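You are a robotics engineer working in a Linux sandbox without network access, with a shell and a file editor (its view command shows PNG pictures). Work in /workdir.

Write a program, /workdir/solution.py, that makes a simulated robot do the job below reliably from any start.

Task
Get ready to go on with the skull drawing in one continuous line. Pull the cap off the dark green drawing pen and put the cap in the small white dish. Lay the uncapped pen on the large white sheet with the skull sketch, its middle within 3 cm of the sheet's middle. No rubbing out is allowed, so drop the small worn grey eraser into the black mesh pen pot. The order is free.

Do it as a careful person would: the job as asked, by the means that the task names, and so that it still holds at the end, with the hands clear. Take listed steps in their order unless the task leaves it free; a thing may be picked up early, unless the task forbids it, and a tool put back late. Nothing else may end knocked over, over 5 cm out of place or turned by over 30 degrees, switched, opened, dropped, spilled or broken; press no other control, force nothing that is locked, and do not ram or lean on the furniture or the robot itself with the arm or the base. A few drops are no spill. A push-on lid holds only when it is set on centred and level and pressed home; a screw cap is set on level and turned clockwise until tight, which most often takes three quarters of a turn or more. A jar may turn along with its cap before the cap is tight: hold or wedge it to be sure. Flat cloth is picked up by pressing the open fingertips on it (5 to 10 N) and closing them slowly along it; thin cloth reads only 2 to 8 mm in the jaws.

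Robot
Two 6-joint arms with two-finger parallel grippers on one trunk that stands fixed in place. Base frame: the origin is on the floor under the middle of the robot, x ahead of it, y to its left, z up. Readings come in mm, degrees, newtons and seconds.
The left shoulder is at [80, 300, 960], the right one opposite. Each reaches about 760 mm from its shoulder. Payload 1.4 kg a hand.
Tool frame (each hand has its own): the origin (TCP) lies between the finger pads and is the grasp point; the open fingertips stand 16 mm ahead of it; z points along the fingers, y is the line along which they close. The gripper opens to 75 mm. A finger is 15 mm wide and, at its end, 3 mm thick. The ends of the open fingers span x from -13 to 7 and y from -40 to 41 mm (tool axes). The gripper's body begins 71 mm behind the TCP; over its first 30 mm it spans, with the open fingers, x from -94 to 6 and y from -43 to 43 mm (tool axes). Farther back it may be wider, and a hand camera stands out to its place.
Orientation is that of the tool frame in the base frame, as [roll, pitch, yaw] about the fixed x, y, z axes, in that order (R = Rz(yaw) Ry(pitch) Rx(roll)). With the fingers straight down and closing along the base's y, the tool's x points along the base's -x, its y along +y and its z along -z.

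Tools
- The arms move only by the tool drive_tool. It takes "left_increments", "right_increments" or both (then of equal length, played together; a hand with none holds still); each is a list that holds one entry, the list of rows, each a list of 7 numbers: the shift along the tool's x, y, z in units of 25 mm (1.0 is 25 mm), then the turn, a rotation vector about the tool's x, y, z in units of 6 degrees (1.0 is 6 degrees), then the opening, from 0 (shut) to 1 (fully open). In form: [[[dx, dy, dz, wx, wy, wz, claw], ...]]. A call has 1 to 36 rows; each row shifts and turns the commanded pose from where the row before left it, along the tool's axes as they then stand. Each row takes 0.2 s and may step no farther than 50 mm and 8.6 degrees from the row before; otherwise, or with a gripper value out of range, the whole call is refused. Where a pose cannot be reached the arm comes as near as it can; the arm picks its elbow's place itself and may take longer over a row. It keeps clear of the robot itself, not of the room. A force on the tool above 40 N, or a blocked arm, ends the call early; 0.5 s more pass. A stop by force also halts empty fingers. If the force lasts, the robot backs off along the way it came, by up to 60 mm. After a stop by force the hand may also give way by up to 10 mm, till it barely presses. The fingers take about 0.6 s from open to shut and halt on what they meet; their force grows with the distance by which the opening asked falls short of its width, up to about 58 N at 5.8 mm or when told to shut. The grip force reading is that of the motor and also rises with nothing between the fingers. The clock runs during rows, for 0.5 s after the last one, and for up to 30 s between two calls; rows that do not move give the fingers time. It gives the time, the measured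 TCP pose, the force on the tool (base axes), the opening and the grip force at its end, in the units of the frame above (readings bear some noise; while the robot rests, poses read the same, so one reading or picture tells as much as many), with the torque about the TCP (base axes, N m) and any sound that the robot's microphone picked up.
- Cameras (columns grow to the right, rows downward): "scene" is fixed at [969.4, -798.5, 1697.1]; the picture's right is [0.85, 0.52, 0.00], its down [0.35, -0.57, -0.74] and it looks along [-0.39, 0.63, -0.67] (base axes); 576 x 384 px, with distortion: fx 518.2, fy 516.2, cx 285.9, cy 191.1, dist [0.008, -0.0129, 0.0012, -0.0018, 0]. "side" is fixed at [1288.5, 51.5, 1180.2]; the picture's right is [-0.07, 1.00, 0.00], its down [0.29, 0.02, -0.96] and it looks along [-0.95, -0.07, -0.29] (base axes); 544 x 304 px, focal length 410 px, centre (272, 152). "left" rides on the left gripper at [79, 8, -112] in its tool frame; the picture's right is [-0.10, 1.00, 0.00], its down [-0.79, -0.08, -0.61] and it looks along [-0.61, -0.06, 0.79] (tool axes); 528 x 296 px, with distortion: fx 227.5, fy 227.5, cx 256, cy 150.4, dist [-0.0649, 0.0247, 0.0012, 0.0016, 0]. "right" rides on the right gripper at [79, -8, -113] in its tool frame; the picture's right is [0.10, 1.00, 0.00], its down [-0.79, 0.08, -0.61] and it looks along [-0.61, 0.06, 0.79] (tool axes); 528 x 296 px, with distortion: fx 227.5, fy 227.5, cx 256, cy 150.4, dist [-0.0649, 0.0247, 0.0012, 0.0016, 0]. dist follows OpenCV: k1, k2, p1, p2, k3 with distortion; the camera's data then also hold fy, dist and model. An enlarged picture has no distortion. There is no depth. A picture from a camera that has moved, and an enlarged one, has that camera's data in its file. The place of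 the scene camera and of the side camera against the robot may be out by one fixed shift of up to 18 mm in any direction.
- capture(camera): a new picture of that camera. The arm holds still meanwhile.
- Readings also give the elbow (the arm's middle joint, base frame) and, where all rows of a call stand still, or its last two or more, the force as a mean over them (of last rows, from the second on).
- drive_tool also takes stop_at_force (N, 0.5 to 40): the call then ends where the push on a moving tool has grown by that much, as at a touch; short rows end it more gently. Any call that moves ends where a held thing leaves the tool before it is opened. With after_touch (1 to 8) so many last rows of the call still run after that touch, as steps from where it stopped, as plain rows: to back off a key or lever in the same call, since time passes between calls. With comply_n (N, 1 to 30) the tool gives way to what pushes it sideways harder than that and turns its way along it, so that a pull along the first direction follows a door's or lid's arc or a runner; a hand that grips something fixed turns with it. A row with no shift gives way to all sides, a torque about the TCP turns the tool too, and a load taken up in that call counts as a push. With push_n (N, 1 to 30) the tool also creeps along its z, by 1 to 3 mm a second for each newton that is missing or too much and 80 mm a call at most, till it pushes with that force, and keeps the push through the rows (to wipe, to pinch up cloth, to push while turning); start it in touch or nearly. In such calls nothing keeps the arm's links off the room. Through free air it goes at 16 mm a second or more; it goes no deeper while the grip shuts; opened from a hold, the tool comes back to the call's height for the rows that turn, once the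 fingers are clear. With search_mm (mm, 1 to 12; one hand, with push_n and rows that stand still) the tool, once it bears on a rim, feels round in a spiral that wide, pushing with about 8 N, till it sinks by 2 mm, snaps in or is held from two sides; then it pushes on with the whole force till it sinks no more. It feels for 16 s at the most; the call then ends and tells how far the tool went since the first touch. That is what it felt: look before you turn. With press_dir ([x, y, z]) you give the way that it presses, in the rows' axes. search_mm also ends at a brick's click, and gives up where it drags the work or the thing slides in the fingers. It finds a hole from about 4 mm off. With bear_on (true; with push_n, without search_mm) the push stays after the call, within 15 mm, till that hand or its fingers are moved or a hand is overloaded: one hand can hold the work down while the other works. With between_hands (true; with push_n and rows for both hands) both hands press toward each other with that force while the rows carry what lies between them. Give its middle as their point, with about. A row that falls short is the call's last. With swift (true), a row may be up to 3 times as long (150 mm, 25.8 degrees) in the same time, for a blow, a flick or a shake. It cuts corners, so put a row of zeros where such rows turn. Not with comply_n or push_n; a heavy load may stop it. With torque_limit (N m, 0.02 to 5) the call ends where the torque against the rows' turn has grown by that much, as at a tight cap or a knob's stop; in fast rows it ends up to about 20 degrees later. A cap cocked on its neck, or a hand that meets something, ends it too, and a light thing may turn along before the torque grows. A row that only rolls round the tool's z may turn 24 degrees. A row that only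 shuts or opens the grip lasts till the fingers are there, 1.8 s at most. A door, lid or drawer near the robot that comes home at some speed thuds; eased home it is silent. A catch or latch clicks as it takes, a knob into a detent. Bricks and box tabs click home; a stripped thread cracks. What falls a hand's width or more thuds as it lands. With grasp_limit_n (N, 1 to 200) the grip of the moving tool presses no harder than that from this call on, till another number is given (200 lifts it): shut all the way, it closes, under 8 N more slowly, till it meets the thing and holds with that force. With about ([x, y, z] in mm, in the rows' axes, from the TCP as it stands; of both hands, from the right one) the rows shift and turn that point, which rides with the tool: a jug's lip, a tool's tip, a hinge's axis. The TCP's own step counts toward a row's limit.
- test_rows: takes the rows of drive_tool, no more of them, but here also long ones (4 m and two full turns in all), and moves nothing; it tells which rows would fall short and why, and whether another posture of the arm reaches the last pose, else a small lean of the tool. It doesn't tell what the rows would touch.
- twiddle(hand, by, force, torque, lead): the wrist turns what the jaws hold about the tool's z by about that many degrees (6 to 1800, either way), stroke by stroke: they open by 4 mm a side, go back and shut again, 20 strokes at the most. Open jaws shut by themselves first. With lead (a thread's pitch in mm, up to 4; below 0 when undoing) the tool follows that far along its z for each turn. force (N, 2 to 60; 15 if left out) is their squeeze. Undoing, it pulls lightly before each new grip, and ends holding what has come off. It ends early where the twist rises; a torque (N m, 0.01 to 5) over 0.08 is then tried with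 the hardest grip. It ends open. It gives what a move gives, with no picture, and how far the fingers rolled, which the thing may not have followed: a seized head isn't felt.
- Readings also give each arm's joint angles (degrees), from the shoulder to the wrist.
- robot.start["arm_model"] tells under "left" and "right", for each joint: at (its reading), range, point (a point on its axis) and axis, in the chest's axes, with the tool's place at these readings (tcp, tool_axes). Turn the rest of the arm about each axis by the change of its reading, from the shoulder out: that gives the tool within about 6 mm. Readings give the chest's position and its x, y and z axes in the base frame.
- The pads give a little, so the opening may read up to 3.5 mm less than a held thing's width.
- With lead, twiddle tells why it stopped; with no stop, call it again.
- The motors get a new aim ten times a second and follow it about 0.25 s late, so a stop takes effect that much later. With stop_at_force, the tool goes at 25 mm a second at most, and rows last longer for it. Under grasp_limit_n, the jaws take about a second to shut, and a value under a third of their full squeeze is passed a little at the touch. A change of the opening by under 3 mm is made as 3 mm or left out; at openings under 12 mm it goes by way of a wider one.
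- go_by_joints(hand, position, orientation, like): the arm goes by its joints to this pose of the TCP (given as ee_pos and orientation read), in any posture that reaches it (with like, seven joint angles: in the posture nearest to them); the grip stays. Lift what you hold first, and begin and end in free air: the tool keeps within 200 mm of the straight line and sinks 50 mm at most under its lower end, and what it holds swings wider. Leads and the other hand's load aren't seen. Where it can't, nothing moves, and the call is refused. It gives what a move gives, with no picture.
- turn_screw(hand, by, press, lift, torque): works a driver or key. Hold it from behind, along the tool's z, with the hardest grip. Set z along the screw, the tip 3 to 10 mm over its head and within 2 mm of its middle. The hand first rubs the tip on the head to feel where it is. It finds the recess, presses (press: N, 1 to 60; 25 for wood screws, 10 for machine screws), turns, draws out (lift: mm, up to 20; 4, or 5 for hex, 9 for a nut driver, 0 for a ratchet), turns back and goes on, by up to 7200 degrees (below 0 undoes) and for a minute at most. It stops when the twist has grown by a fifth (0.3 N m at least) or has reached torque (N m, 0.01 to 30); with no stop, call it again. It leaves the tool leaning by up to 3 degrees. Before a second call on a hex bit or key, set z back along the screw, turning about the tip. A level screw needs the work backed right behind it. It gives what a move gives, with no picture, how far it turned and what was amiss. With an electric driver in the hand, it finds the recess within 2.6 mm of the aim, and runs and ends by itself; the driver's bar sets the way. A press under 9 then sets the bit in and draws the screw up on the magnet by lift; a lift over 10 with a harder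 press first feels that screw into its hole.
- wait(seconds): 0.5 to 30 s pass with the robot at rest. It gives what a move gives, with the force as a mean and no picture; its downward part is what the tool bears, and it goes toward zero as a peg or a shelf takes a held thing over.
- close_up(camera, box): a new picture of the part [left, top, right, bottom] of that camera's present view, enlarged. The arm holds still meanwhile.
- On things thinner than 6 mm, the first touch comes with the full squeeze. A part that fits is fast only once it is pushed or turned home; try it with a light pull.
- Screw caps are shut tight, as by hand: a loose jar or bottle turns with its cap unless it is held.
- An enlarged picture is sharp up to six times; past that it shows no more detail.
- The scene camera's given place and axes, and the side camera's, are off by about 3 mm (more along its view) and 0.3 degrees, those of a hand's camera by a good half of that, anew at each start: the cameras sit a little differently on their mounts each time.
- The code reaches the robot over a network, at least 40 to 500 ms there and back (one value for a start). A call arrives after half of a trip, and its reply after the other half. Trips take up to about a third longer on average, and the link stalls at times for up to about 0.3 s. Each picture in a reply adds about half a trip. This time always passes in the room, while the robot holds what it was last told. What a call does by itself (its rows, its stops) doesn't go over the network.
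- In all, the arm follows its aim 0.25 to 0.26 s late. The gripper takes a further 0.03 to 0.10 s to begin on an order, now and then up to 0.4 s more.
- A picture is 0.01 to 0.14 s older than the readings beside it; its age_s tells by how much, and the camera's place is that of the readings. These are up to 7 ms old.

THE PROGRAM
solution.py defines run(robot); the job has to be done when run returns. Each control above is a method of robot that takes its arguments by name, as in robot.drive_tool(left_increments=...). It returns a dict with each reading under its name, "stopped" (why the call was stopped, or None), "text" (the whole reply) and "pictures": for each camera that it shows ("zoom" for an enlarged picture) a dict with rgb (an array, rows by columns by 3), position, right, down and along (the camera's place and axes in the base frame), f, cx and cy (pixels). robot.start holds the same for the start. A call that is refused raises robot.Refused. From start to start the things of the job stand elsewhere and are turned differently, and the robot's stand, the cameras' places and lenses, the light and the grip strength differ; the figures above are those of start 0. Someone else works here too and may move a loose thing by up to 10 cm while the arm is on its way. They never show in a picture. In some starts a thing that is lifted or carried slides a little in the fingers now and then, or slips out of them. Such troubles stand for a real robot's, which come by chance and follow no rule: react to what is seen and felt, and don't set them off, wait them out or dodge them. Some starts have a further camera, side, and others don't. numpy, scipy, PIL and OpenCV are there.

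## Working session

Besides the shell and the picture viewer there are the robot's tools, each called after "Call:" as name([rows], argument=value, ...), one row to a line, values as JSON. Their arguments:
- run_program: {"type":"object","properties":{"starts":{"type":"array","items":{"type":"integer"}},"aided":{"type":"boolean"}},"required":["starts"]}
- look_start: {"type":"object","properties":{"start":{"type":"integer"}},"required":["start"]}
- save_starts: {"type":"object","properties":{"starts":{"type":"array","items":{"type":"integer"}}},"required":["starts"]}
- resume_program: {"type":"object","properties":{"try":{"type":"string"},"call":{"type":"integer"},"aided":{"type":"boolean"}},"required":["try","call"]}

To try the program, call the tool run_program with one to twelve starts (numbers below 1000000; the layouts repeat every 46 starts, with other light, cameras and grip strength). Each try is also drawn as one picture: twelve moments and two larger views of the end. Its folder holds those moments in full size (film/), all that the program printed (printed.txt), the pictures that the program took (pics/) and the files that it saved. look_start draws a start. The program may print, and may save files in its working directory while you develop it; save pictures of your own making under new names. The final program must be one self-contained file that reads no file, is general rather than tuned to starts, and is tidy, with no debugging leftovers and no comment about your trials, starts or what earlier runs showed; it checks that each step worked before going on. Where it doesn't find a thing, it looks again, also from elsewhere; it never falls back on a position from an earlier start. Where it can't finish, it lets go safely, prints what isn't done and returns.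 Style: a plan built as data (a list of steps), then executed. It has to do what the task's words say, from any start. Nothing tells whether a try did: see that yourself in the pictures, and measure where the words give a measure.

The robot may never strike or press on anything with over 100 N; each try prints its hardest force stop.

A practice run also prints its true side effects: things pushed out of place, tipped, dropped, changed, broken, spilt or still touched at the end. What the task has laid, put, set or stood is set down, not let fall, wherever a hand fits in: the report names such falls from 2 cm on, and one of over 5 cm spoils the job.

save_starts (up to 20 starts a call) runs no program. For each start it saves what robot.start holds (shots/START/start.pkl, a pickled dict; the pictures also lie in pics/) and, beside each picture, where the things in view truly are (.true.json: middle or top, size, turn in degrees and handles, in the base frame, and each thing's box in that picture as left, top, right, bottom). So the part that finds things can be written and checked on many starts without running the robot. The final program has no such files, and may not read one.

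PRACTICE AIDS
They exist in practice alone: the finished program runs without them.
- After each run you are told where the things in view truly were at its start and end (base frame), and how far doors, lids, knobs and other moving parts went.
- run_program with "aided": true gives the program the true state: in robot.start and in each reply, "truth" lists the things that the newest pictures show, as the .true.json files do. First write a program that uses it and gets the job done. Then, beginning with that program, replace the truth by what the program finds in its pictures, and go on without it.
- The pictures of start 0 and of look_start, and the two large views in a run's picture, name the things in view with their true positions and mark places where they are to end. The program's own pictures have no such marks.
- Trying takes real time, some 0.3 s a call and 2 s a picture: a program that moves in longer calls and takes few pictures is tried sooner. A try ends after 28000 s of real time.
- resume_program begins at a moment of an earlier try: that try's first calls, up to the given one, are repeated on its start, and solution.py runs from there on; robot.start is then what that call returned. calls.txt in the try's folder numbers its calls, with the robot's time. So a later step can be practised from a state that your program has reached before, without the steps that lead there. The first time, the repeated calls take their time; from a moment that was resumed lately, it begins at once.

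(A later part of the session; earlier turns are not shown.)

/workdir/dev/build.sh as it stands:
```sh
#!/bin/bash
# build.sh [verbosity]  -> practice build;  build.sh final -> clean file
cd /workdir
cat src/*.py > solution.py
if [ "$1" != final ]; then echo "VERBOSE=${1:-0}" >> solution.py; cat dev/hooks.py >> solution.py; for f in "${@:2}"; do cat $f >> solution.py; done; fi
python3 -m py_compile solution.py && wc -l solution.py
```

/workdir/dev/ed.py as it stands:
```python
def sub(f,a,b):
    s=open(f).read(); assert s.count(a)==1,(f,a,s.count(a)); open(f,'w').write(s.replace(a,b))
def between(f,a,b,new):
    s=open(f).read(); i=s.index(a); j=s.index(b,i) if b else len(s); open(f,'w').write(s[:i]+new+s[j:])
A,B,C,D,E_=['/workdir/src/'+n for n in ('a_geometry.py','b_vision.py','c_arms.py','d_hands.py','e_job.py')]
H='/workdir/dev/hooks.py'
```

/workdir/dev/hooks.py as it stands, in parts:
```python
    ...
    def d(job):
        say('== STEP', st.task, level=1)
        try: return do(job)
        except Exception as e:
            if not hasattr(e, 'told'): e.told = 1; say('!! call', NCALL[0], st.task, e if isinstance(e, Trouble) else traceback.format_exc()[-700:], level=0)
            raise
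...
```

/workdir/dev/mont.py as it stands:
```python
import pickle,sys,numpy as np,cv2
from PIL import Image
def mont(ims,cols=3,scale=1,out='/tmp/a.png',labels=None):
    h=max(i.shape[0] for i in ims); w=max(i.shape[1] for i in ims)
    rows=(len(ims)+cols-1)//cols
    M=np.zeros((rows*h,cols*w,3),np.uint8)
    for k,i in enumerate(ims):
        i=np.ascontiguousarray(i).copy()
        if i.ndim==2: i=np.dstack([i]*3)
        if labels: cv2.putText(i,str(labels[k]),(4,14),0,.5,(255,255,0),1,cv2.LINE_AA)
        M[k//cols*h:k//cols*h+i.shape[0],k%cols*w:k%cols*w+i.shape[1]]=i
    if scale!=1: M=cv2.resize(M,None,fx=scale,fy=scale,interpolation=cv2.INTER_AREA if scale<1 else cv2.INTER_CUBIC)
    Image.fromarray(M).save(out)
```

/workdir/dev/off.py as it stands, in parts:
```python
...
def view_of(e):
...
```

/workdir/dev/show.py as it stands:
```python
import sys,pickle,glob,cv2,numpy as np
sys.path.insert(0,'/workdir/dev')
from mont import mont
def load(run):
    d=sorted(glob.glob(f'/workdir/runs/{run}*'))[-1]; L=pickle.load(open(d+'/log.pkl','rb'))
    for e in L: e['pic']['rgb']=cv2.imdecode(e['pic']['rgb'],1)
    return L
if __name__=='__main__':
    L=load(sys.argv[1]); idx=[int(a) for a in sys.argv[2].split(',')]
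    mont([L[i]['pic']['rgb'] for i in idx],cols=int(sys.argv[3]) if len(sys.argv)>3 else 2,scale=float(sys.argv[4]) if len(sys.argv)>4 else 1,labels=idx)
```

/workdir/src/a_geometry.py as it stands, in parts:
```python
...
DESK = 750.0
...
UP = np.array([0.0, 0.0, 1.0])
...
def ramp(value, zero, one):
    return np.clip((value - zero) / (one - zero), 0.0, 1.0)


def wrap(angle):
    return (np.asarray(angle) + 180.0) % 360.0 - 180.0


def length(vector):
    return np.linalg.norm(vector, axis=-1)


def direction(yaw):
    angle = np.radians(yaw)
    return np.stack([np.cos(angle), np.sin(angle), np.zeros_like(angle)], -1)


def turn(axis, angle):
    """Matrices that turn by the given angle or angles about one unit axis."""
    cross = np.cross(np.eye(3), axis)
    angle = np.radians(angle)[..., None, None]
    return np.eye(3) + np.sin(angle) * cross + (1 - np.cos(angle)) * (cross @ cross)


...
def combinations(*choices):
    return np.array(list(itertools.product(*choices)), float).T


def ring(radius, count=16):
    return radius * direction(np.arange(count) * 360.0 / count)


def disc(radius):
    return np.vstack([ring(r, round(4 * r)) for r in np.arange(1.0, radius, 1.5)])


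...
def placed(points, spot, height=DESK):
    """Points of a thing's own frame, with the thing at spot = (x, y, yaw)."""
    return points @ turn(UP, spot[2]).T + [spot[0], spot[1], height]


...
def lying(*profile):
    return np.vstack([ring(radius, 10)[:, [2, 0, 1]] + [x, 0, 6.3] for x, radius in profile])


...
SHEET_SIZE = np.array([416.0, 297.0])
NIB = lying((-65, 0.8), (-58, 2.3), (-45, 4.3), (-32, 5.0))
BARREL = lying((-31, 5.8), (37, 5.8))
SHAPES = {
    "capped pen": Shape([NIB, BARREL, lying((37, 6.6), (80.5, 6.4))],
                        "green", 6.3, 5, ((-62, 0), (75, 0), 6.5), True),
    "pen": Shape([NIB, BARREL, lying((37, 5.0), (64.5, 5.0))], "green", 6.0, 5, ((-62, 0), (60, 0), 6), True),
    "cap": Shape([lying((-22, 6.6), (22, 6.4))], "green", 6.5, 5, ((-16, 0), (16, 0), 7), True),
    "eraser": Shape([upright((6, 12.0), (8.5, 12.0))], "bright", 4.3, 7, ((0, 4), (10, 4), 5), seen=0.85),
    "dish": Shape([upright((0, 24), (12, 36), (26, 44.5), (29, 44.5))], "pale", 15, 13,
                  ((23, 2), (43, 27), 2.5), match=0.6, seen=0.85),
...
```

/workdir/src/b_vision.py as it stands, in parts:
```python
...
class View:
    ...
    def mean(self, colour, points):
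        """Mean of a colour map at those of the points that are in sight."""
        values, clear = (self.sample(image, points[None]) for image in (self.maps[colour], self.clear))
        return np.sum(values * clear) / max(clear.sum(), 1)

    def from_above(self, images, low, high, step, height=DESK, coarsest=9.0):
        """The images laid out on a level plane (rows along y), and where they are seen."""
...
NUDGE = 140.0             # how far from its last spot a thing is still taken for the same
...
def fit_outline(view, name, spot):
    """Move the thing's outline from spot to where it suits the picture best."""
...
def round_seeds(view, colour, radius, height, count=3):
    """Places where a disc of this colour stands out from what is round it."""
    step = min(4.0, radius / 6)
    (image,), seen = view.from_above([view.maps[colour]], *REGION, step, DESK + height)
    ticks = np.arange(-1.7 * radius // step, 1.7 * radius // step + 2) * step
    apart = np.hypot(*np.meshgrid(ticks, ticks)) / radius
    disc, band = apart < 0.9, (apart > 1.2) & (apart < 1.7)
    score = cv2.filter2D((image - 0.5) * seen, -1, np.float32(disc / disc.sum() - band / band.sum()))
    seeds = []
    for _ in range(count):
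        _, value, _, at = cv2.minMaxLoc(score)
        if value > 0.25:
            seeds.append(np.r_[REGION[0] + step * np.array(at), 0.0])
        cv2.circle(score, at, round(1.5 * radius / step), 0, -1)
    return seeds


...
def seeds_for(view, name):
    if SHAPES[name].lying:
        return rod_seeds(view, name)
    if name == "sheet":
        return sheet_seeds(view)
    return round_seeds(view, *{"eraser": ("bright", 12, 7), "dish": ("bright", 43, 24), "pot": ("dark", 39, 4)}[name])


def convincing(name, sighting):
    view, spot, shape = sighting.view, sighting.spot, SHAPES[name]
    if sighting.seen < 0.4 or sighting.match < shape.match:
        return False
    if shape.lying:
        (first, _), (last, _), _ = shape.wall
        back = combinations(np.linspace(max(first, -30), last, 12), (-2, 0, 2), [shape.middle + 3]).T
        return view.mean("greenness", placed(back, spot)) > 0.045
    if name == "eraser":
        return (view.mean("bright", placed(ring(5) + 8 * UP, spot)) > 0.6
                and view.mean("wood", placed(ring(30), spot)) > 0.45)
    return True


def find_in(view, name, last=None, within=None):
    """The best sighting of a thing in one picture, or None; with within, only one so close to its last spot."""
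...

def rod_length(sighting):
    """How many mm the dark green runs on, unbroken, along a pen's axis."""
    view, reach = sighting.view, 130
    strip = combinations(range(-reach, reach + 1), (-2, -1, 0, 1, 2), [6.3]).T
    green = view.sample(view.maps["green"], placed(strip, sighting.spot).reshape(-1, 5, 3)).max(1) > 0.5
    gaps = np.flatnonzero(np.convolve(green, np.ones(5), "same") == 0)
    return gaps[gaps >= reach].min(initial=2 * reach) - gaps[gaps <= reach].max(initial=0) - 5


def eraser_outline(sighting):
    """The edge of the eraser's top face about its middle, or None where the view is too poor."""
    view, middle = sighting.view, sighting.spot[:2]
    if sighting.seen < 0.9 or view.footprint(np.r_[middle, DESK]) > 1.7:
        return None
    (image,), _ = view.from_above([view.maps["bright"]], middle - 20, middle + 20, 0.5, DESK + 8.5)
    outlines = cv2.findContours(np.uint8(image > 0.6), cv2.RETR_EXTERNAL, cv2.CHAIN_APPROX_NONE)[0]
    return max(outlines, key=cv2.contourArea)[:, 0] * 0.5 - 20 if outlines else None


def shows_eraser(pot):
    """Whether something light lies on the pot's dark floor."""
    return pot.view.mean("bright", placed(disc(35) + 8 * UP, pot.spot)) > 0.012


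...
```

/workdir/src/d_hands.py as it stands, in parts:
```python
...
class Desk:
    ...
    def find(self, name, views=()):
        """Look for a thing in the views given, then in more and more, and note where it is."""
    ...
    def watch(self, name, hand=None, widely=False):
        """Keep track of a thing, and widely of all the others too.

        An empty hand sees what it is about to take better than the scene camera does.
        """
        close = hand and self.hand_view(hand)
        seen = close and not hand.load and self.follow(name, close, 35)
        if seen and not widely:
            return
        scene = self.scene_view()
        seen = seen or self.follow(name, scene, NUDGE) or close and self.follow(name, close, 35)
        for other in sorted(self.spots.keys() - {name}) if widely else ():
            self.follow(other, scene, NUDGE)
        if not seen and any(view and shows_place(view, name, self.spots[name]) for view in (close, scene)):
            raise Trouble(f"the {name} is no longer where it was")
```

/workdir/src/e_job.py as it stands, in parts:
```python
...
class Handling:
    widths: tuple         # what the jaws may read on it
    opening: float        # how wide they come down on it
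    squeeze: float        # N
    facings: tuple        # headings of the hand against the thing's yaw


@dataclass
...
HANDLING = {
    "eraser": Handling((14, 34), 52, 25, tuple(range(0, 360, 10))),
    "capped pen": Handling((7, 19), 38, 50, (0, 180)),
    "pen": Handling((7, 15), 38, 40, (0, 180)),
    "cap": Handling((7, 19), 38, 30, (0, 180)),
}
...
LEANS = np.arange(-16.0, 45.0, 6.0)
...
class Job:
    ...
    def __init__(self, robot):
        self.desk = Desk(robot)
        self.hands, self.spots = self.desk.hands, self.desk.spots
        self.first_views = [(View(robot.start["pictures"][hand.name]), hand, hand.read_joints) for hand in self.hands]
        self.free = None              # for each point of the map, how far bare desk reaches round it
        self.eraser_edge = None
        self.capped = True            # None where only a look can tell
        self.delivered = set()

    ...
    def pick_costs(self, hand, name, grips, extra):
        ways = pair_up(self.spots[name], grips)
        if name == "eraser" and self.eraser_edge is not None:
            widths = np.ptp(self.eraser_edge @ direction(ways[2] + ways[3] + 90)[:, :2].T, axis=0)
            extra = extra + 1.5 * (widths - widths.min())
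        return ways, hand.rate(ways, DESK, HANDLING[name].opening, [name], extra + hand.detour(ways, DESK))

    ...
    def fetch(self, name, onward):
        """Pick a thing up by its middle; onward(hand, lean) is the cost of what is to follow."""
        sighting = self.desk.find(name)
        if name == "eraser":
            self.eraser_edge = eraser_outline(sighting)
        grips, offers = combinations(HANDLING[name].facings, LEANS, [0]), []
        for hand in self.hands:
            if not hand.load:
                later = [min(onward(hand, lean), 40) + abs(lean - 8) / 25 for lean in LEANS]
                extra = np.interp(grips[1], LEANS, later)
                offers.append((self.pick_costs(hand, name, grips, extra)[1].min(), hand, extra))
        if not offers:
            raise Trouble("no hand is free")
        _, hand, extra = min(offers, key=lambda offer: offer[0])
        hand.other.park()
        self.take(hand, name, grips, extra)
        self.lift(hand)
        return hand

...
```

View /tmp/a.png

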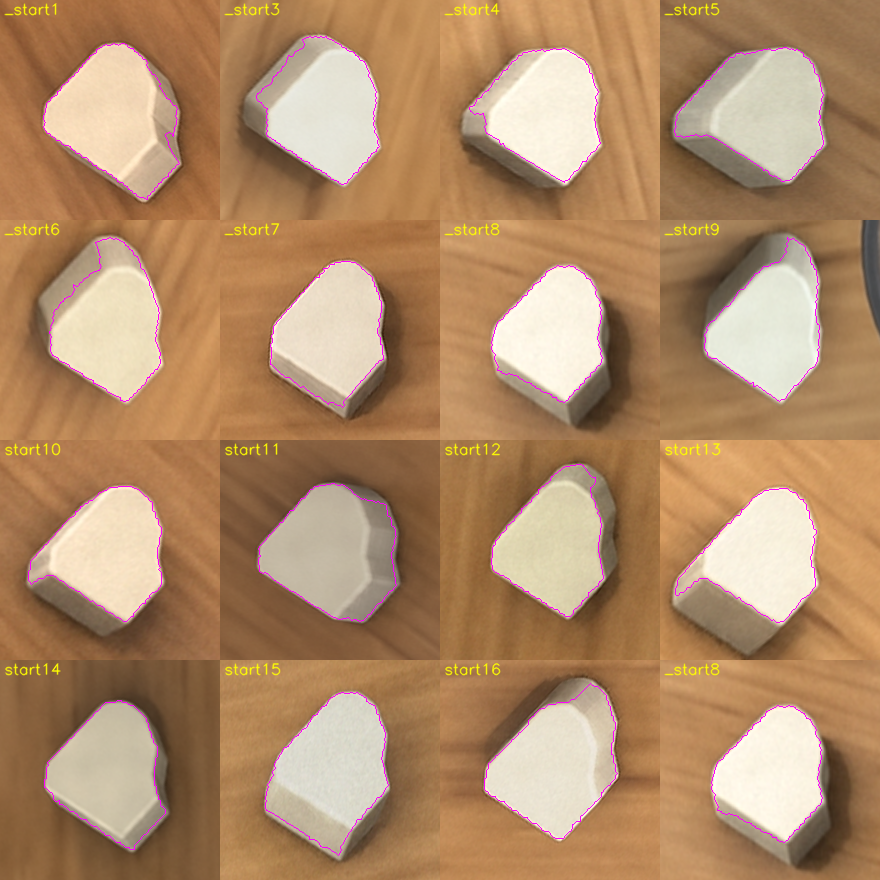

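```bash
cd /workdir; cat > /tmp/p.py <<'E'
exec(open('/workdir/dev/off.py').read())
cv2.setNumThreads(1)
runs=sorted(d.split('/')[-1] for p in ('011','012') for d in glob.glob('/workdir/runs/'+p+'*'))
ERASER=np.array([[-8.3,8.9,0],[10.3,8.9,0],[14.2,5,0],[13.8,0,0],[3,-10.5,0],[-8.3,-10.5,0]])
def eraser_yaw(sighting):
    view, middle = sighting.view, sighting.spot[:2]
    (tone, bright), _ = view.from_above([view.tone, view.maps["bright"]], middle - 24, middle + 24, 0.5, DESK + 8.5)
    face = np.float32(bright * ramp(np.abs(tone - np.median(tone[40:56, 40:56])), 0.2, 0.04))
    def fit(yaw):
        corners = np.int32((ERASER @ turn(UP, yaw).T)[:, :2] * 32 + 16*36)
        template = cv2.fillConvexPoly(np.zeros((73, 73), np.float32), corners, 1, shift=4)
        sc=cv2.matchTemplate(face, template, cv2.TM_CCOEFF_NORMED); _,m,_,at=cv2.minMaxLoc(sc)
        return m,(np.array(at)+36)*.5-24
    F=[fit(y) for y in range(0,360,4)]; k=int(np.argmax([f[0] for f in F])); sec=max(f[0] for j,f in enumerate(F) if abs(wrap(4*(j-k)))>35)
    return 4*k,F[k][0],sec,(np.r_[F[k][1],0]@turn(UP,4*k))[:2]
for run in runs:
    L=load(run); out=[]
    for i in (9,10,11,12,13):
        e=L[i]; v=view_of(e); t={t['name']:t for t in e['truth']}.get('worn eraser')
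        s=find_in(v,'eraser',e['spots']['eraser'])
        if not s or not t or (e['cam']=='scene' and i>10): continue
        y,m,sec,off=eraser_yaw(s); out.append('%d%s %4.0f %.2f/%.2f %s'%(i,e['cam'][0],wrap(y-t['yaw']),m,sec,off.round(1) if i>9 else ''))
    ys={(tuple(t['centre'][:2]),t['yaw']) for e in L[:16] for t in e['truth'] if t['name']=='worn eraser' and t['centre'][2]<756}
    print(run[-7:],*out,ys if len(ys)>1 else '')
E
OMP_NUM_THREADS=1 timeout 300 python3 /tmp/p.py
```

```text
_start1 9s   50 0.95/0.87  10s   54 0.94/0.86 [-1.8  0.4] 11r   50 0.96/0.86 [-1.8  0.2] 13r   51 0.95/0.85 [-3.3  2.7] {((508.0, -81.0), 14.0), ((591.0, -71.0), 2.0), ((568.0, -74.0), 9.0)}
_start3 9s   53 0.93/0.87  10s   53 0.95/0.86 [-2.5 -0.5] 11r   53 0.96/0.87 [-1.6 -0.9] 13r   49 0.96/0.87 [-2.1 -1.3] 
_start4 9s   49 0.92/0.88  10s   53 0.94/0.86 [-1.9 -0.7] 11r   49 0.95/0.86 [-1.4 -0.8] 13r   53 0.96/0.86 [-0.9 -1.1] 
_start5 9s   49 0.94/0.90  10s   57 0.94/0.87 [-1.7 -1.1] 11r   49 0.95/0.87 [-1.6 -1.3] 13r   49 0.95/0.86 [-1.5 -2. ] 
_start6 9s   53 0.94/0.87  10s   53 0.95/0.86 [-1.7 -0.7] 11r   49 0.96/0.87 [-1.6 -0.8] 13r   49 0.96/0.86 [-2.3 -1. ] 
_start7 9s   45 0.94/0.87  10s   49 0.96/0.87 [-0.5 -0.5] 11r   53 0.94/0.87 [-1.   0.1] 13r   49 0.95/0.87 [-1. -0.] 
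_start8 9s   57 0.89/0.85  10s   49 0.96/0.86 [-1.3 -0.6] 11r   53 0.94/0.87 [ 0.5 -0.2] 13r   49 0.89/0.87 [ 1.9 -0.7] 
_start9 9s   50 0.93/0.87  10s   50 0.95/0.88 [-2.  -0.1] 11r   50 0.94/0.88 [-2.5 -0.2] 13r   50 0.94/0.88 [-3.  -0.2] 
start10 9s   47 0.91/0.90  10s   55 0.94/0.87 [-1.5 -0.5] 11r   51 0.95/0.86 [0. 0.] 13r   55 0.93/0.84 [ 1.3 -0.9] 
start11 9s   57 0.94/0.89  10s   53 0.95/0.87 [-2.5  1. ] 11l   49 0.96/0.87 [-2.3  1.9] 13l   54 0.86/0.81 [-1.9 -3.1] {((585.0, -35.0), -9.0), ((527.0, -18.0), -6.0)}
start12 9s   51 0.96/0.86  10s   55 0.95/0.86 [-0.6 -0.3] 11r   51 0.96/0.86 [-1.1 -0.2] 13r   51 0.96/0.86 [-0.5  0.1] 
start13 9s   49 0.92/0.88  10s   53 0.95/0.87 [-2.5 -0.2] 11r   49 0.96/0.87 [-2.1 -0. ] 13r   57 0.93/0.84 [-1.5 -0.5] 
start14 9s   52 0.93/0.88  10s   52 0.96/0.86 [-1.5  0.2] 11l   48 0.96/0.87 [-1.   0.5] 
start15 9s   50 0.94/0.86  10s   50 0.95/0.87 [1.  0.1] 11r   50 0.95/0.87 [-0.5 -0.1] 13r   50 0.95/0.87 [-0.5 -0.1] 
start16 9s   49 0.92/0.89  10s   49 0.93/0.87 [-1.5  0.1] 11r   53 0.95/0.88 [-2.   0.3] 13r   53 0.90/0.88 [-1.4  0.7] 
_start8 9s   57 0.89/0.85  10s   49 0.96/0.86 [-1.3 -0.6] 11r   53 0.95/0.87 [ 0.5 -0.2] 13r   49 0.93/0.88 [ 1.4 -0.5] 
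```

```bash
cd /workdir; cat > /tmp/e.py <<'E'
exec(open('/workdir/dev/ed.py').read())
sub(A,'''"bright", 4.3, 7, ((0, 4), (10, 4), 5), seen=0.85),''','''"bright", 4.3, 7,
                    ((0, 4), (10, 4), 5), match=0.65, seen=0.85),''')
sub(A,'''NIB = lying(''','''ERASER_FACE = np.array([[-8.3, 8.9], [10.3, 8.9], [14.2, 5.0], [13.8, 0.0], [3.0, -10.5], [-8.3, -10.5]])
NIB = lying(''')
sub(B,'''    disc, band = apart < 0.9, (apart > 1.2) & (apart < 1.7)
    score = cv2.filter2D((image - 0.5) * seen, -1, np.float32(disc / disc.sum() - band / band.sum()))''','''    core, band = apart < 0.9, (apart > 1.2) & (apart < 1.7)
    score = cv2.filter2D((image - 0.5) * seen, -1, np.float32(core / core.sum() - band / band.sum()))''')
between(B,'def convincing(','def rod_length','''def convincing(name, sighting, expected):
    """Whether a sighting is the thing; less will do at the very spot where it is expected."""
    view, spot, shape = sighting.view, sighting.spot, SHAPES[name]
    if sighting.seen < 0.4 or sighting.match < min(shape.match, 0.5 if expected else 1):
        return False
    if shape.lying:
        (first, _), (last, _), _ = shape.wall
        back = combinations(np.linspace(max(first, -30), last, 12), (-2, 0, 2), [shape.middle + 3]).T
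        return view.mean("greenness", placed(back, spot)) > 0.045
    if name == "eraser":
        return (view.mean("bright", placed(ring(5) + 8 * UP, spot)) > 0.6
                and (expected or view.mean("wood", placed(ring(30), spot)) > 0.45))
    return True


def eraser_yaw(sighting, yaws):
    """Which of the yaws suits the edge of the eraser's top face best."""
    view, middle = sighting.view, sighting.spot[:2]
    (tone, bright), _ = view.from_above([view.tone, view.maps["bright"]], middle - 24, middle + 24, 0.5, DESK + 8.5)
    face = np.float32(bright * ramp(np.abs(tone - np.median(tone[40:56, 40:56])), 0.2, 0.04))

    def rate(yaw):
        corners = np.int32(np.round(2 * ERASER_FACE @ turn(UP, yaw)[:2, :2].T)) + 36
        pattern = cv2.fillConvexPoly(np.zeros((73, 73), np.float32), corners, 1)
        return cv2.matchTemplate(face, pattern, cv2.TM_CCOEFF_NORMED).max()

    return max(yaws, key=rate)


def find_in(view, name, last=None, within=None):
    """The best sighting of a thing in one picture, or None; with within, only one so close to its last spot."""
    def near(spot, reach=within or NUDGE):
        return (last is not None and length(spot[:2] - last[:2]) < reach
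                and not (within and name.endswith("pen") and abs(wrap(spot[2] - last[2])) > 90))

    def good(sighting):
        return (convincing(name, sighting, name == "eraser" and near(sighting.spot, 15))
                and (near(sighting.spot) or not within and sighting.seen > SHAPES[name].seen))

    sightings = [] if last is None else [fit_outline(view, name, last)]
    if not (sightings and sightings[0].match > 0.75 and good(sightings[0])):
        sightings += [fit_outline(view, name, seed) for seed in seeds_for(view, name) if near(seed) or not within]
    best = max(filter(good, sightings), key=lambda s: s.match + 0.3 * s.seen, default=None)
    if best and name == "eraser":
        best.spot[2] = eraser_yaw(best, last[2] + np.arange(-24, 25, 3) if within else np.arange(0, 360, 4))
    return best


def shows_place(view, name, spot):
    """Whether the view would show the thing well if it were at spot."""
    away = view.position - [*spot[:2], DESK]
    return away[2] > 0.4 * length(away) and fit_outline(view, name, spot).seen > 0.7


def shows_gone(view, name, spot):
    """Whether the view shows the place well, and nothing there that is like the thing."""
    nearest = fit_outline(view, name, spot)
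    return shows_place(view, name, spot) and (nearest.match < 0.3 or length(nearest.spot[:2] - spot[:2]) > 25)


''')
between(B,'def eraser_outline','def shows_eraser','')
sub(D,'any(view and shows_place(view, name, self.spots[name])','any(view and shows_gone(view, name, self.spots[name])')
sub(E_,'''        self.eraser_edge = None
''','')
sub(E_,'''        if name == "eraser" and self.eraser_edge is not None:
            widths = np.ptp(self.eraser_edge @ direction(ways[2] + ways[3] + 90)[:, :2].T, axis=0)
''','''        if name == "eraser":
            widths = np.ptp(ERASER_FACE @ direction(ways[3] + 90)[:, :2].T, axis=0)
''')
sub(E_,'''        sighting = self.desk.find(name)
        if name == "eraser":
            self.eraser_edge = eraser_outline(sighting)
        grips, offers = combinations(HANDLING[name].facings, LEANS, [0]), []
''','''        self.desk.find(name)
        grips, offers = combinations(HANDLING[name].facings, LEANS, [HANDLING[name].along]), []
''')
sub(E_,'''    facings: tuple        # headings of the hand against the thing's yaw
''','''    facings: tuple        # headings of the hand against the thing's yaw
    along: float = 0.0    # where along the thing the jaws close
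''')
sub(E_,'tuple(range(0, 360, 10))),','tuple(range(0, 360, 10)), along=-3.0),')
E
python3 /tmp/e.py; dev/build.sh 0; ONLY=eraser OMP_NUM_THREADS=1 timeout 300 python3 dev/ev.py 012
```

```text
1509 solution.py
('eraser', False) 42 missed 0 mean [ 0.74 -0.72] rms [1.52 1.42] max [4.72 5.34] minmatch 0.78 worst [('rt15', 12), ('rt15', 9), ('rt11', 12), ('rt11', 9), ('rt11', 19)]
('eraser', True) 48 missed 7 mean [ 1.01 -0.97] rms [1.62 1.8 ] max [3.61 5.66] minmatch 0.56 worst [('rt14', 15), ('rt14', 23), ('rt14', 31), ('rt14', 39), ('rt14', 47)]
```

Call:
run_program(starts=[14,11,16,17,18,19,0,2], aided=true)

```text
start 14: the program ran to its end; ended at 157 s after 115 calls; force stops 0; side effects: none; picture: runs/013_start14/film.png
truly, at the start (base frame, mm): drawing pen middle [376.0, 48.0, 756.0], turned 133.0 degrees; mixing dish middle [262.0, 223.0, 765.0], turned -142.0 degrees; drawing sheet middle [603.0, 245.0, 750.0], its own corners [[354.0, 285.0, 750.0], [643.0, -7.0, 758.0], [854.0, 204.0, 754.0], [557.0, 501.0, 754.0]], 100% lying open; worn eraser middle [546.0, -6.0, 754.0], turned 44.0 degrees; pen pot middle [617.0, -101.0, 799.0], turned 8.0 degrees; blank sheet middle [406.0, 563.0, 750.0], its own corners [[226.0, 535.0, 750.0], [372.0, 384.0, 753.0], [585.0, 591.0, 757.0], [440.0, 741.0, 750.0]], 100% lying open; brown wrapping paper middle [262.0, 550.0, 752.0], its own corners [[98.0, 543.0, 750.0], [294.0, 424.0, 752.0], [439.0, 551.0, 753.0], [181.0, 724.0, 756.0]], 100% lying open; pen cap middle [332.0, 9.0, 756.0], turned 133.0 degrees; buff packing paper middle [283.0, 578.0, 752.0], its own corners [[81.0, 611.0, 756.0], [306.0, 392.0, 760.0], [474.0, 550.0, 761.0], [251.0, 780.0, 756.0]], 100% lying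 open; white pastel pencil middle [605.0, 582.0, 754.0], turned -52.0 degrees; ink bottle cap middle [809.0, 341.0, 803.0], turned -25.0 degrees; ink bottle middle [809.0, 341.0, 778.0], turned -25.0 degrees; model skull middle [747.0, 531.0, 826.0], turned -5.0 degrees
truly, at the end (base frame, mm): drawing pen middle [597.0, 245.0, 756.0], turned -148.0 degrees; mixing dish middle [262.0, 223.0, 765.0], turned -142.0 degrees; drawing sheet middle [596.0, 242.0, 750.0], its own corners [[346.0, 278.0, 750.0], [641.0, -9.0, 758.0], [848.0, 205.0, 754.0], [545.0, 497.0, 754.0]], 100% lying open; worn eraser middle [599.0, -114.0, 758.0], turned 138.0 degrees; pen pot middle [616.0, -102.0, 799.0], turned 8.0 degrees; brown wrapping paper middle [262.0, 550.0, 752.0], its own corners [[98.0, 543.0, 750.0], [294.0, 424.0, 752.0], [439.0, 551.0, 753.0], [181.0, 724.0, 756.0]], 100% lying open; buff packing paper middle [283.0, 578.0, 752.0], its own corners [[81.0, 611.0, 756.0], [306.0, 392.0, 760.0], [474.0, 550.0, 761.0], [251.0, 780.0, 756.0]], 100% lying open; blank sheet middle [406.0, 563.0, 750.0], its own corners [[226.0, 535.0, 750.0], [372.0, 384.0, 753.0], [585.0, 591.0, 757.0], [440.0, 741.0, 750.0]], 100% lying open; pen cap middle [266.0, 227.0, 763.0], turned -180.0 degrees; white pastel pencil middle [605.0, 582.0, 754.0], turned -52.0 degrees; turntable plate middle [559.0, 799.0, 788.0], turned to -0.0 degrees (shut 0.0, open 360.0)
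truly, parts that move: turntable plate turns from 0 (shut) to 360 (open) degrees: -0 at the start, -0 to -0 on the way, -0 at the end
The job is done.
calls 115 pics 50 cpu 11

start 11: the program ran to its end; ended at 151 s after 134 calls; force stops 0; side effects: none; picture: runs/013_start11/film.png
truly, at the start (base frame, mm): drawing pen middle [447.0, 48.0, 756.0], turned 133.0 degrees; mixing dish middle [278.0, 162.0, 765.0], turned 134.0 degrees; drawing sheet middle [674.0, 245.0, 750.0], its own corners [[425.0, 285.0, 750.0], [714.0, -7.0, 758.0], [925.0, 204.0, 754.0], [628.0, 501.0, 754.0]], 100% lying open; worn eraser middle [585.0, -35.0, 754.0], turned -9.0 degrees; pen pot middle [609.0, -152.0, 799.0], turned -96.0 degrees; brown wrapping paper middle [333.0, 550.0, 752.0], its own corners [[169.0, 543.0, 750.0], [365.0, 424.0, 752.0], [510.0, 551.0, 753.0], [252.0, 724.0, 756.0]], 100% lying open; blank sheet middle [477.0, 563.0, 750.0], its own corners [[297.0, 535.0, 750.0], [443.0, 384.0, 753.0], [656.0, 591.0, 757.0], [510.0, 741.0, 750.0]], 100% lying open; buff packing paper middle [354.0, 578.0, 752.0], its own corners [[152.0, 611.0, 756.0], [377.0, 392.0, 760.0], [545.0, 550.0, 761.0], [321.0, 780.0, 756.0]], 100% lying open; pen cap middle [402.0, 9.0, 756.0], turned 133.0 degrees; white pastel pencil middle [675.0, 582.0, 754.0], turned -52.0 degrees
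truly, at the end (base frame, mm): drawing pen middle [665.0, 242.0, 756.0], turned -99.0 degrees; mixing dish middle [278.0, 162.0, 765.0], turned 134.0 degrees; drawing sheet middle [675.0, 246.0, 750.0], its own corners [[426.0, 287.0, 750.0], [714.0, -5.0, 758.0], [926.0, 205.0, 754.0], [630.0, 502.0, 754.0]], 100% lying open; worn eraser middle [623.0, -169.0, 758.0], turned 64.0 degrees; pen pot middle [607.0, -153.0, 799.0], turned -95.0 degrees; brown wrapping paper middle [333.0, 550.0, 752.0], its own corners [[169.0, 543.0, 750.0], [365.0, 424.0, 752.0], [510.0, 551.0, 753.0], [252.0, 724.0, 756.0]], 100% lying open; buff packing paper middle [354.0, 578.0, 752.0], its own corners [[152.0, 611.0, 756.0], [377.0, 392.0, 760.0], [545.0, 550.0, 761.0], [321.0, 780.0, 756.0]], 100% lying open; blank sheet middle [477.0, 563.0, 750.0], its own corners [[297.0, 535.0, 750.0], [443.0, 384.0, 753.0], [656.0, 591.0, 757.0], [510.0, 741.0, 750.0]], 100% lying open; pen cap middle [281.0, 165.0, 763.0], turned -171.0 degrees; white pastel pencil middle [675.0, 582.0, 754.0], turned -52.0 degrees
!! call 27 take the jaws read 0 mm, which is not the eraser
The job is done.
calls 134 pics 56 cpu 12

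start 16: the program ran to its end; ended at 126 s after 112 calls; force stops 0; side effects: none; picture: runs/013_start16/film.png
truly, at the start (base frame, mm): drawing pen middle [411.0, 12.0, 756.0], turned 133.0 degrees; mixing dish middle [247.0, 253.0, 765.0], turned -150.0 degrees; drawing sheet middle [639.0, 209.0, 750.0], its own corners [[390.0, 250.0, 750.0], [679.0, -42.0, 758.0], [890.0, 169.0, 754.0], [593.0, 465.0, 754.0]], 100% lying open; worn eraser middle [553.0, -134.0, 754.0], turned -45.0 degrees; pen pot middle [527.0, -53.0, 799.0], turned 54.0 degrees; blank sheet middle [441.0, 527.0, 750.0], its own corners [[262.0, 500.0, 750.0], [407.0, 349.0, 753.0], [620.0, 555.0, 757.0], [475.0, 706.0, 750.0]], 100% lying open; brown wrapping paper middle [297.0, 514.0, 752.0], its own corners [[133.0, 507.0, 750.0], [330.0, 389.0, 752.0], [475.0, 516.0, 753.0], [217.0, 689.0, 756.0]], 100% lying open; buff packing paper middle [318.0, 542.0, 752.0], its own corners [[117.0, 575.0, 756.0], [341.0, 357.0, 760.0], [509.0, 515.0, 761.0], [286.0, 745.0, 756.0]], 100% lying open; pen cap middle [367.0, -27.0, 756.0], turned 133.0 degrees; white pastel pencil middle [640.0, 547.0, 754.0], turned -52.0 degrees; model skull middle [782.0, 496.0, 826.0], turned -5.0 degrees
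truly, at the end (base frame, mm): drawing pen middle [634.0, 209.0, 756.0], turned -121.0 degrees; mixing dish middle [247.0, 253.0, 765.0], turned -150.0 degrees; drawing sheet middle [640.0, 212.0, 750.0], its own corners [[391.0, 254.0, 750.0], [679.0, -39.0, 758.0], [891.0, 171.0, 754.0], [595.0, 468.0, 754.0]], 100% lying open; worn eraser middle [521.0, -60.0, 758.0], turned -74.0 degrees; pen pot middle [527.0, -53.0, 799.0], turned 54.0 degrees; brown wrapping paper middle [297.0, 514.0, 752.0], its own corners [[133.0, 507.0, 750.0], [330.0, 389.0, 752.0], [475.0, 516.0, 753.0], [217.0, 689.0, 756.0]], 100% lying open; buff packing paper middle [318.0, 542.0, 752.0], its own corners [[117.0, 575.0, 756.0], [341.0, 357.0, 760.0], [509.0, 515.0, 761.0], [286.0, 745.0, 756.0]], 100% lying open; blank sheet middle [441.0, 527.0, 750.0], its own corners [[262.0, 500.0, 750.0], [407.0, 349.0, 753.0], [620.0, 555.0, 757.0], [475.0, 706.0, 750.0]], 100% lying open; pen cap middle [252.0, 258.0, 763.0], turned 180.0 degrees; white pastel pencil middle [640.0, 547.0, 754.0], turned -52.0 degrees
truly, parts that move: turntable plate turns from 0 (shut) to 360 (open) degrees: -0 at the start, -0 to -0 on the way, -0 at the end
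The job is done.
calls 112 pics 51 cpu 11

start 17: the program ran to its end; ended at 163 s after 118 calls; force stops 0; side effects: none; picture: runs/013_start17/film.png
truly, at the start (base frame, mm): drawing pen middle [376.0, 48.0, 756.0], turned 133.0 degrees; mixing dish middle [288.0, 190.0, 765.0], turned -70.0 degrees; drawing sheet middle [603.0, 245.0, 750.0], its own corners [[354.0, 285.0, 750.0], [643.0, -7.0, 758.0], [854.0, 204.0, 754.0], [557.0, 501.0, 754.0]], 100% lying open; worn eraser middle [505.0, -205.0, 754.0], turned -157.0 degrees; pen pot middle [583.0, -51.0, 799.0], turned 17.0 degrees; blank sheet middle [406.0, 563.0, 750.0], its own corners [[226.0, 535.0, 750.0], [372.0, 384.0, 753.0], [585.0, 591.0, 757.0], [440.0, 741.0, 750.0]], 100% lying open; brown wrapping paper middle [262.0, 550.0, 752.0], its own corners [[98.0, 543.0, 750.0], [294.0, 424.0, 752.0], [439.0, 551.0, 753.0], [181.0, 724.0, 756.0]], 100% lying open; pen cap middle [332.0, 9.0, 756.0], turned 133.0 degrees; buff packing paper middle [283.0, 578.0, 752.0], its own corners [[81.0, 611.0, 756.0], [306.0, 392.0, 760.0], [474.0, 550.0, 761.0], [251.0, 780.0, 756.0]], 100% lying open; white pastel pencil middle [605.0, 582.0, 754.0], turned -52.0 degrees; ink bottle cap middle [809.0, 341.0, 803.0], turned -25.0 degrees; ink bottle middle [809.0, 341.0, 778.0], turned -25.0 degrees; model skull middle [747.0, 531.0, 826.0], turned -5.0 degrees
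truly, at the end (base frame, mm): drawing pen middle [600.0, 242.0, 756.0], turned -149.0 degrees; mixing dish middle [289.0, 190.0, 765.0], turned -70.0 degrees; drawing sheet middle [603.0, 245.0, 750.0], its own corners [[354.0, 285.0, 750.0], [643.0, -7.0, 758.0], [854.0, 204.0, 754.0], [557.0, 501.0, 754.0]], 100% lying open; worn eraser middle [605.0, -45.0, 763.0], turned -96.0 degrees; pen pot middle [583.0, -51.0, 799.0], turned 17.0 degrees; brown wrapping paper middle [262.0, 550.0, 752.0], its own corners [[98.0, 543.0, 750.0], [294.0, 424.0, 752.0], [439.0, 551.0, 753.0], [181.0, 724.0, 756.0]], 100% lying open; buff packing paper middle [283.0, 578.0, 752.0], its own corners [[81.0, 611.0, 756.0], [306.0, 392.0, 760.0], [474.0, 550.0, 761.0], [251.0, 780.0, 756.0]], 100% lying open; blank sheet middle [406.0, 563.0, 750.0], its own corners [[226.0, 535.0, 750.0], [372.0, 384.0, 753.0], [585.0, 591.0, 757.0], [440.0, 741.0, 750.0]], 100% lying open; pen cap middle [290.0, 191.0, 763.0], turned -179.0 degrees; white pastel pencil middle [605.0, 582.0, 754.0], turned -52.0 degrees
truly, parts that move: turntable plate turns from 0 (shut) to 360 (open) degrees: -0 at the start, -0 to -0 on the way, -0 at the end
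The job is done.
calls 118 pics 51 cpu 11

start 18: the program ran to its end; ended at 149 s after 119 calls; force stops 0; side effects: none; picture: runs/013_start18/film.png
truly, at the start (base frame, mm): drawing pen middle [411.0, 12.0, 756.0], turned 133.0 degrees; mixing dish middle [280.0, 243.0, 765.0], turned -37.0 degrees; drawing sheet middle [639.0, 209.0, 750.0], its own corners [[390.0, 250.0, 750.0], [679.0, -42.0, 758.0], [890.0, 169.0, 754.0], [593.0, 465.0, 754.0]], 100% lying open; worn eraser middle [503.0, 2.0, 754.0], turned 115.0 degrees; pen pot middle [672.0, -188.0, 799.0], turned -1.0 degrees; blank sheet middle [441.0, 527.0, 750.0], its own corners [[262.0, 500.0, 750.0], [407.0, 349.0, 753.0], [620.0, 555.0, 757.0], [475.0, 706.0, 750.0]], 100% lying open; brown wrapping paper middle [297.0, 514.0, 752.0], its own corners [[133.0, 507.0, 750.0], [330.0, 389.0, 752.0], [475.0, 516.0, 753.0], [217.0, 689.0, 756.0]], 100% lying open; buff packing paper middle [318.0, 542.0, 752.0], its own corners [[117.0, 575.0, 756.0], [341.0, 357.0, 760.0], [509.0, 515.0, 761.0], [286.0, 745.0, 756.0]], 100% lying open; pen cap middle [367.0, -27.0, 756.0], turned 133.0 degrees; white pastel pencil middle [640.0, 547.0, 754.0], turned -52.0 degrees; model skull middle [782.0, 496.0, 826.0], turned -5.0 degrees
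truly, at the end (base frame, mm): drawing pen middle [637.0, 209.0, 756.0], turned -140.0 degrees; mixing dish middle [280.0, 243.0, 765.0], turned -37.0 degrees; drawing sheet middle [636.0, 208.0, 750.0], its own corners [[386.0, 246.0, 750.0], [679.0, -43.0, 758.0], [887.0, 171.0, 754.0], [587.0, 464.0, 754.0]], 100% lying open; worn eraser middle [664.0, -205.0, 763.0], turned 98.0 degrees; pen pot middle [672.0, -188.0, 799.0], turned -1.0 degrees; brown wrapping paper middle [297.0, 514.0, 752.0], its own corners [[133.0, 507.0, 750.0], [330.0, 389.0, 752.0], [475.0, 516.0, 753.0], [217.0, 689.0, 756.0]], 100% lying open; buff packing paper middle [318.0, 542.0, 752.0], its own corners [[117.0, 575.0, 756.0], [341.0, 357.0, 760.0], [509.0, 515.0, 761.0], [286.0, 745.0, 756.0]], 100% lying open; blank sheet middle [441.0, 527.0, 750.0], its own corners [[262.0, 500.0, 750.0], [407.0, 349.0, 753.0], [620.0, 555.0, 757.0], [475.0, 706.0, 750.0]], 100% lying open; pen cap middle [282.0, 244.0, 763.0], turned 180.0 degrees; white pastel pencil middle [640.0, 547.0, 754.0], turned -52.0 degrees; turntable plate middle [594.0, 764.0, 788.0], turned to -0.0 degrees (shut 0.0, open 360.0); model turntable middle [594.0, 764.0, 765.0], turned -45.0 degrees
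truly, parts that move: turntable plate turns from 0 (shut) to 360 (open) degrees: -0 at the start, -0 to -0 on the way, -0 at the end
The job is done.
calls 119 pics 50 cpu 11

start 19: the program ran to its end; ended at 156 s after 120 calls; force stops 0; side effects: none; picture: runs/013_start19/film.png
truly, at the start (base frame, mm): drawing pen middle [447.0, 48.0, 756.0], turned 133.0 degrees; mixing dish middle [258.0, 175.0, 765.0], turned -60.0 degrees; drawing sheet middle [674.0, 245.0, 750.0], its own corners [[425.0, 285.0, 750.0], [714.0, -7.0, 758.0], [925.0, 204.0, 754.0], [628.0, 501.0, 754.0]], 100% lying open; worn eraser middle [558.0, -25.0, 754.0], turned 98.0 degrees; pen pot middle [716.0, -182.0, 799.0], turned 163.0 degrees; brown wrapping paper middle [333.0, 550.0, 752.0], its own corners [[169.0, 543.0, 750.0], [365.0, 424.0, 752.0], [510.0, 551.0, 753.0], [252.0, 724.0, 756.0]], 100% lying open; blank sheet middle [477.0, 563.0, 750.0], its own corners [[297.0, 535.0, 750.0], [443.0, 384.0, 753.0], [656.0, 591.0, 757.0], [510.0, 741.0, 750.0]], 100% lying open; buff packing paper middle [354.0, 578.0, 752.0], its own corners [[152.0, 611.0, 756.0], [377.0, 392.0, 760.0], [545.0, 550.0, 761.0], [321.0, 780.0, 756.0]], 100% lying open; pen cap middle [402.0, 9.0, 756.0], turned 133.0 degrees; white pastel pencil middle [675.0, 582.0, 754.0], turned -52.0 degrees
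truly, at the end (base frame, mm): drawing pen middle [662.0, 251.0, 756.0], turned -99.0 degrees; mixing dish middle [258.0, 176.0, 765.0], turned -60.0 degrees; drawing sheet middle [672.0, 250.0, 750.0], its own corners [[423.0, 293.0, 750.0], [710.0, -1.0, 758.0], [923.0, 208.0, 754.0], [628.0, 506.0, 754.0]], 100% lying open; worn eraser middle [713.0, -184.0, 758.0], turned 142.0 degrees; pen pot middle [716.0, -182.0, 799.0], turned 163.0 degrees; brown wrapping paper middle [333.0, 550.0, 752.0], its own corners [[169.0, 543.0, 750.0], [365.0, 424.0, 752.0], [510.0, 551.0, 753.0], [252.0, 724.0, 756.0]], 100% lying open; buff packing paper middle [354.0, 578.0, 752.0], its own corners [[152.0, 611.0, 756.0], [377.0, 392.0, 760.0], [545.0, 550.0, 761.0], [321.0, 780.0, 756.0]], 100% lying open; blank sheet middle [477.0, 563.0, 750.0], its own corners [[297.0, 535.0, 750.0], [443.0, 384.0, 753.0], [656.0, 591.0, 757.0], [510.0, 741.0, 750.0]], 100% lying open; pen cap middle [262.0, 179.0, 765.0], turned 89.0 degrees; white pastel pencil middle [675.0, 582.0, 754.0], turned -52.0 degrees
The job is done.
calls 120 pics 52 cpu 10

start 0: the program ran to its end; ended at 158 s after 119 calls; force stops 0; side effects: none; picture: runs/013_start0/film.png
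truly, at the start (base frame, mm): drawing pen middle [411.0, 12.0, 756.0], turned 133.0 degrees; mixing dish middle [247.0, 267.0, 765.0], turned -172.0 degrees; drawing sheet middle [639.0, 209.0, 750.0], its own corners [[390.0, 250.0, 750.0], [679.0, -42.0, 758.0], [890.0, 169.0, 754.0], [593.0, 465.0, 754.0]], 100% lying open; worn eraser middle [601.0, -166.0, 754.0], turned -173.0 degrees; pen pot middle [707.0, -190.0, 799.0], turned -112.0 degrees; blank sheet middle [441.0, 527.0, 750.0], its own corners [[262.0, 500.0, 750.0], [407.0, 349.0, 753.0], [620.0, 555.0, 757.0], [475.0, 706.0, 750.0]], 100% lying open; brown wrapping paper middle [297.0, 514.0, 752.0], its own corners [[133.0, 507.0, 750.0], [330.0, 389.0, 752.0], [475.0, 516.0, 753.0], [217.0, 689.0, 756.0]], 100% lying open; buff packing paper middle [318.0, 542.0, 752.0], its own corners [[117.0, 575.0, 756.0], [341.0, 357.0, 760.0], [509.0, 515.0, 761.0], [286.0, 745.0, 756.0]], 100% lying open; pen cap middle [367.0, -27.0, 756.0], turned 133.0 degrees; white pastel pencil middle [640.0, 547.0, 754.0], turned -52.0 degrees; model skull middle [782.0, 496.0, 826.0], turned -5.0 degrees
truly, at the end (base frame, mm): drawing pen middle [633.0, 211.0, 756.0], turned -140.0 degrees; mixing dish middle [247.0, 267.0, 765.0], turned -172.0 degrees; drawing sheet middle [631.0, 206.0, 750.0], its own corners [[382.0, 243.0, 750.0], [676.0, -44.0, 758.0], [883.0, 170.0, 754.0], [581.0, 462.0, 754.0]], 100% lying open; worn eraser middle [707.0, -190.0, 758.0], turned 155.0 degrees; pen pot middle [707.0, -189.0, 799.0], turned -112.0 degrees; brown wrapping paper middle [297.0, 514.0, 752.0], its own corners [[133.0, 507.0, 750.0], [330.0, 389.0, 752.0], [475.0, 516.0, 753.0], [217.0, 689.0, 756.0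]], 100% lying open; buff packing paper middle [318.0, 542.0, 752.0], its own corners [[117.0, 575.0, 756.0], [341.0, 357.0, 760.0], [509.0, 515.0, 761.0], [286.0, 745.0, 756.0]], 100% lying open; blank sheet middle [441.0, 527.0, 750.0], its own corners [[262.0, 500.0, 750.0], [407.0, 349.0, 753.0], [620.0, 555.0, 757.0], [475.0, 706.0, 750.0]], 100% lying open; pen cap middle [250.0, 266.0, 763.0], turned -180.0 degrees; white pastel pencil middle [640.0, 547.0, 754.0], turned -52.0 degrees; turntable plate middle [594.0, 764.0, 788.0], turned to -0.0 degrees (shut 0.0, open 360.0); model turntable middle [594.0, 764.0, 765.0], turned -45.0 degrees
truly, parts that move: turntable plate turns from 0 (shut) to 360 (open) degrees: -0 at the start, -0 to -0 on the way, -0 at the end
The job is done.
calls 119 pics 51 cpu 11

start 2: the program ran to its end; ended at 161 s after 119 calls; force stops 0; side effects: none; picture: runs/013_start2/film.png
truly, at the start (base frame, mm): drawing pen middle [447.0, 48.0, 756.0], turned 133.0 degrees; mixing dish middle [250.0, 248.0, 765.0], turned -131.0 degrees; drawing sheet middle [674.0, 245.0, 750.0], its own corners [[425.0, 285.0, 750.0], [714.0, -7.0, 758.0], [925.0, 204.0, 754.0], [628.0, 501.0, 754.0]], 100% lying open; worn eraser middle [416.0, -84.0, 754.0], turned -88.0 degrees; pen pot middle [688.0, -128.0, 799.0], turned -85.0 degrees; brown wrapping paper middle [333.0, 550.0, 752.0], its own corners [[169.0, 543.0, 750.0], [365.0, 424.0, 752.0], [510.0, 551.0, 753.0], [252.0, 724.0, 756.0]], 100% lying open; blank sheet middle [477.0, 563.0, 750.0], its own corners [[297.0, 535.0, 750.0], [443.0, 384.0, 753.0], [656.0, 591.0, 757.0], [510.0, 741.0, 750.0]], 100% lying open; buff packing paper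 middle [354.0, 578.0, 752.0], its own corners [[152.0, 611.0, 756.0], [377.0, 392.0, 760.0], [545.0, 550.0, 761.0], [321.0, 780.0, 756.0]], 100% lying open; pen cap middle [402.0, 9.0, 756.0], turned 133.0 degrees; white pastel pencil middle [675.0, 582.0, 754.0], turned -52.0 degrees
truly, at the end (base frame, mm): drawing pen middle [666.0, 240.0, 756.0], turned -110.0 degrees; mixing dish middle [250.0, 248.0, 765.0], turned -131.0 degrees; drawing sheet middle [673.0, 245.0, 750.0], its own corners [[424.0, 285.0, 750.0], [714.0, -6.0, 758.0], [925.0, 204.0, 754.0], [627.0, 501.0, 754.0]], 100% lying open; worn eraser middle [700.0, -137.0, 765.0], turned -162.0 degrees; pen pot middle [688.0, -128.0, 799.0], turned -85.0 degrees; brown wrapping paper middle [333.0, 550.0, 752.0], its own corners [[169.0, 543.0, 750.0], [365.0, 424.0, 752.0], [510.0, 551.0, 753.0], [252.0, 724.0, 756.0]], 100% lying open; buff packing paper middle [354.0, 578.0, 752.0], its own corners [[152.0, 611.0, 756.0], [377.0, 392.0, 760.0], [545.0, 550.0, 761.0], [321.0, 780.0, 756.0]], 100% lying open; blank sheet middle [477.0, 563.0, 750.0], its own corners [[297.0, 535.0, 750.0], [443.0, 384.0, 753.0], [656.0, 591.0, 757.0], [510.0, 741.0, 750.0]], 100% lying open; pen cap middle [251.0, 252.0, 763.0], turned -180.0 degrees; white pastel pencil middle [675.0, 582.0, 754.0], turned -52.0 degrees
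The job is done.
calls 119 pics 54 cpu 13
```

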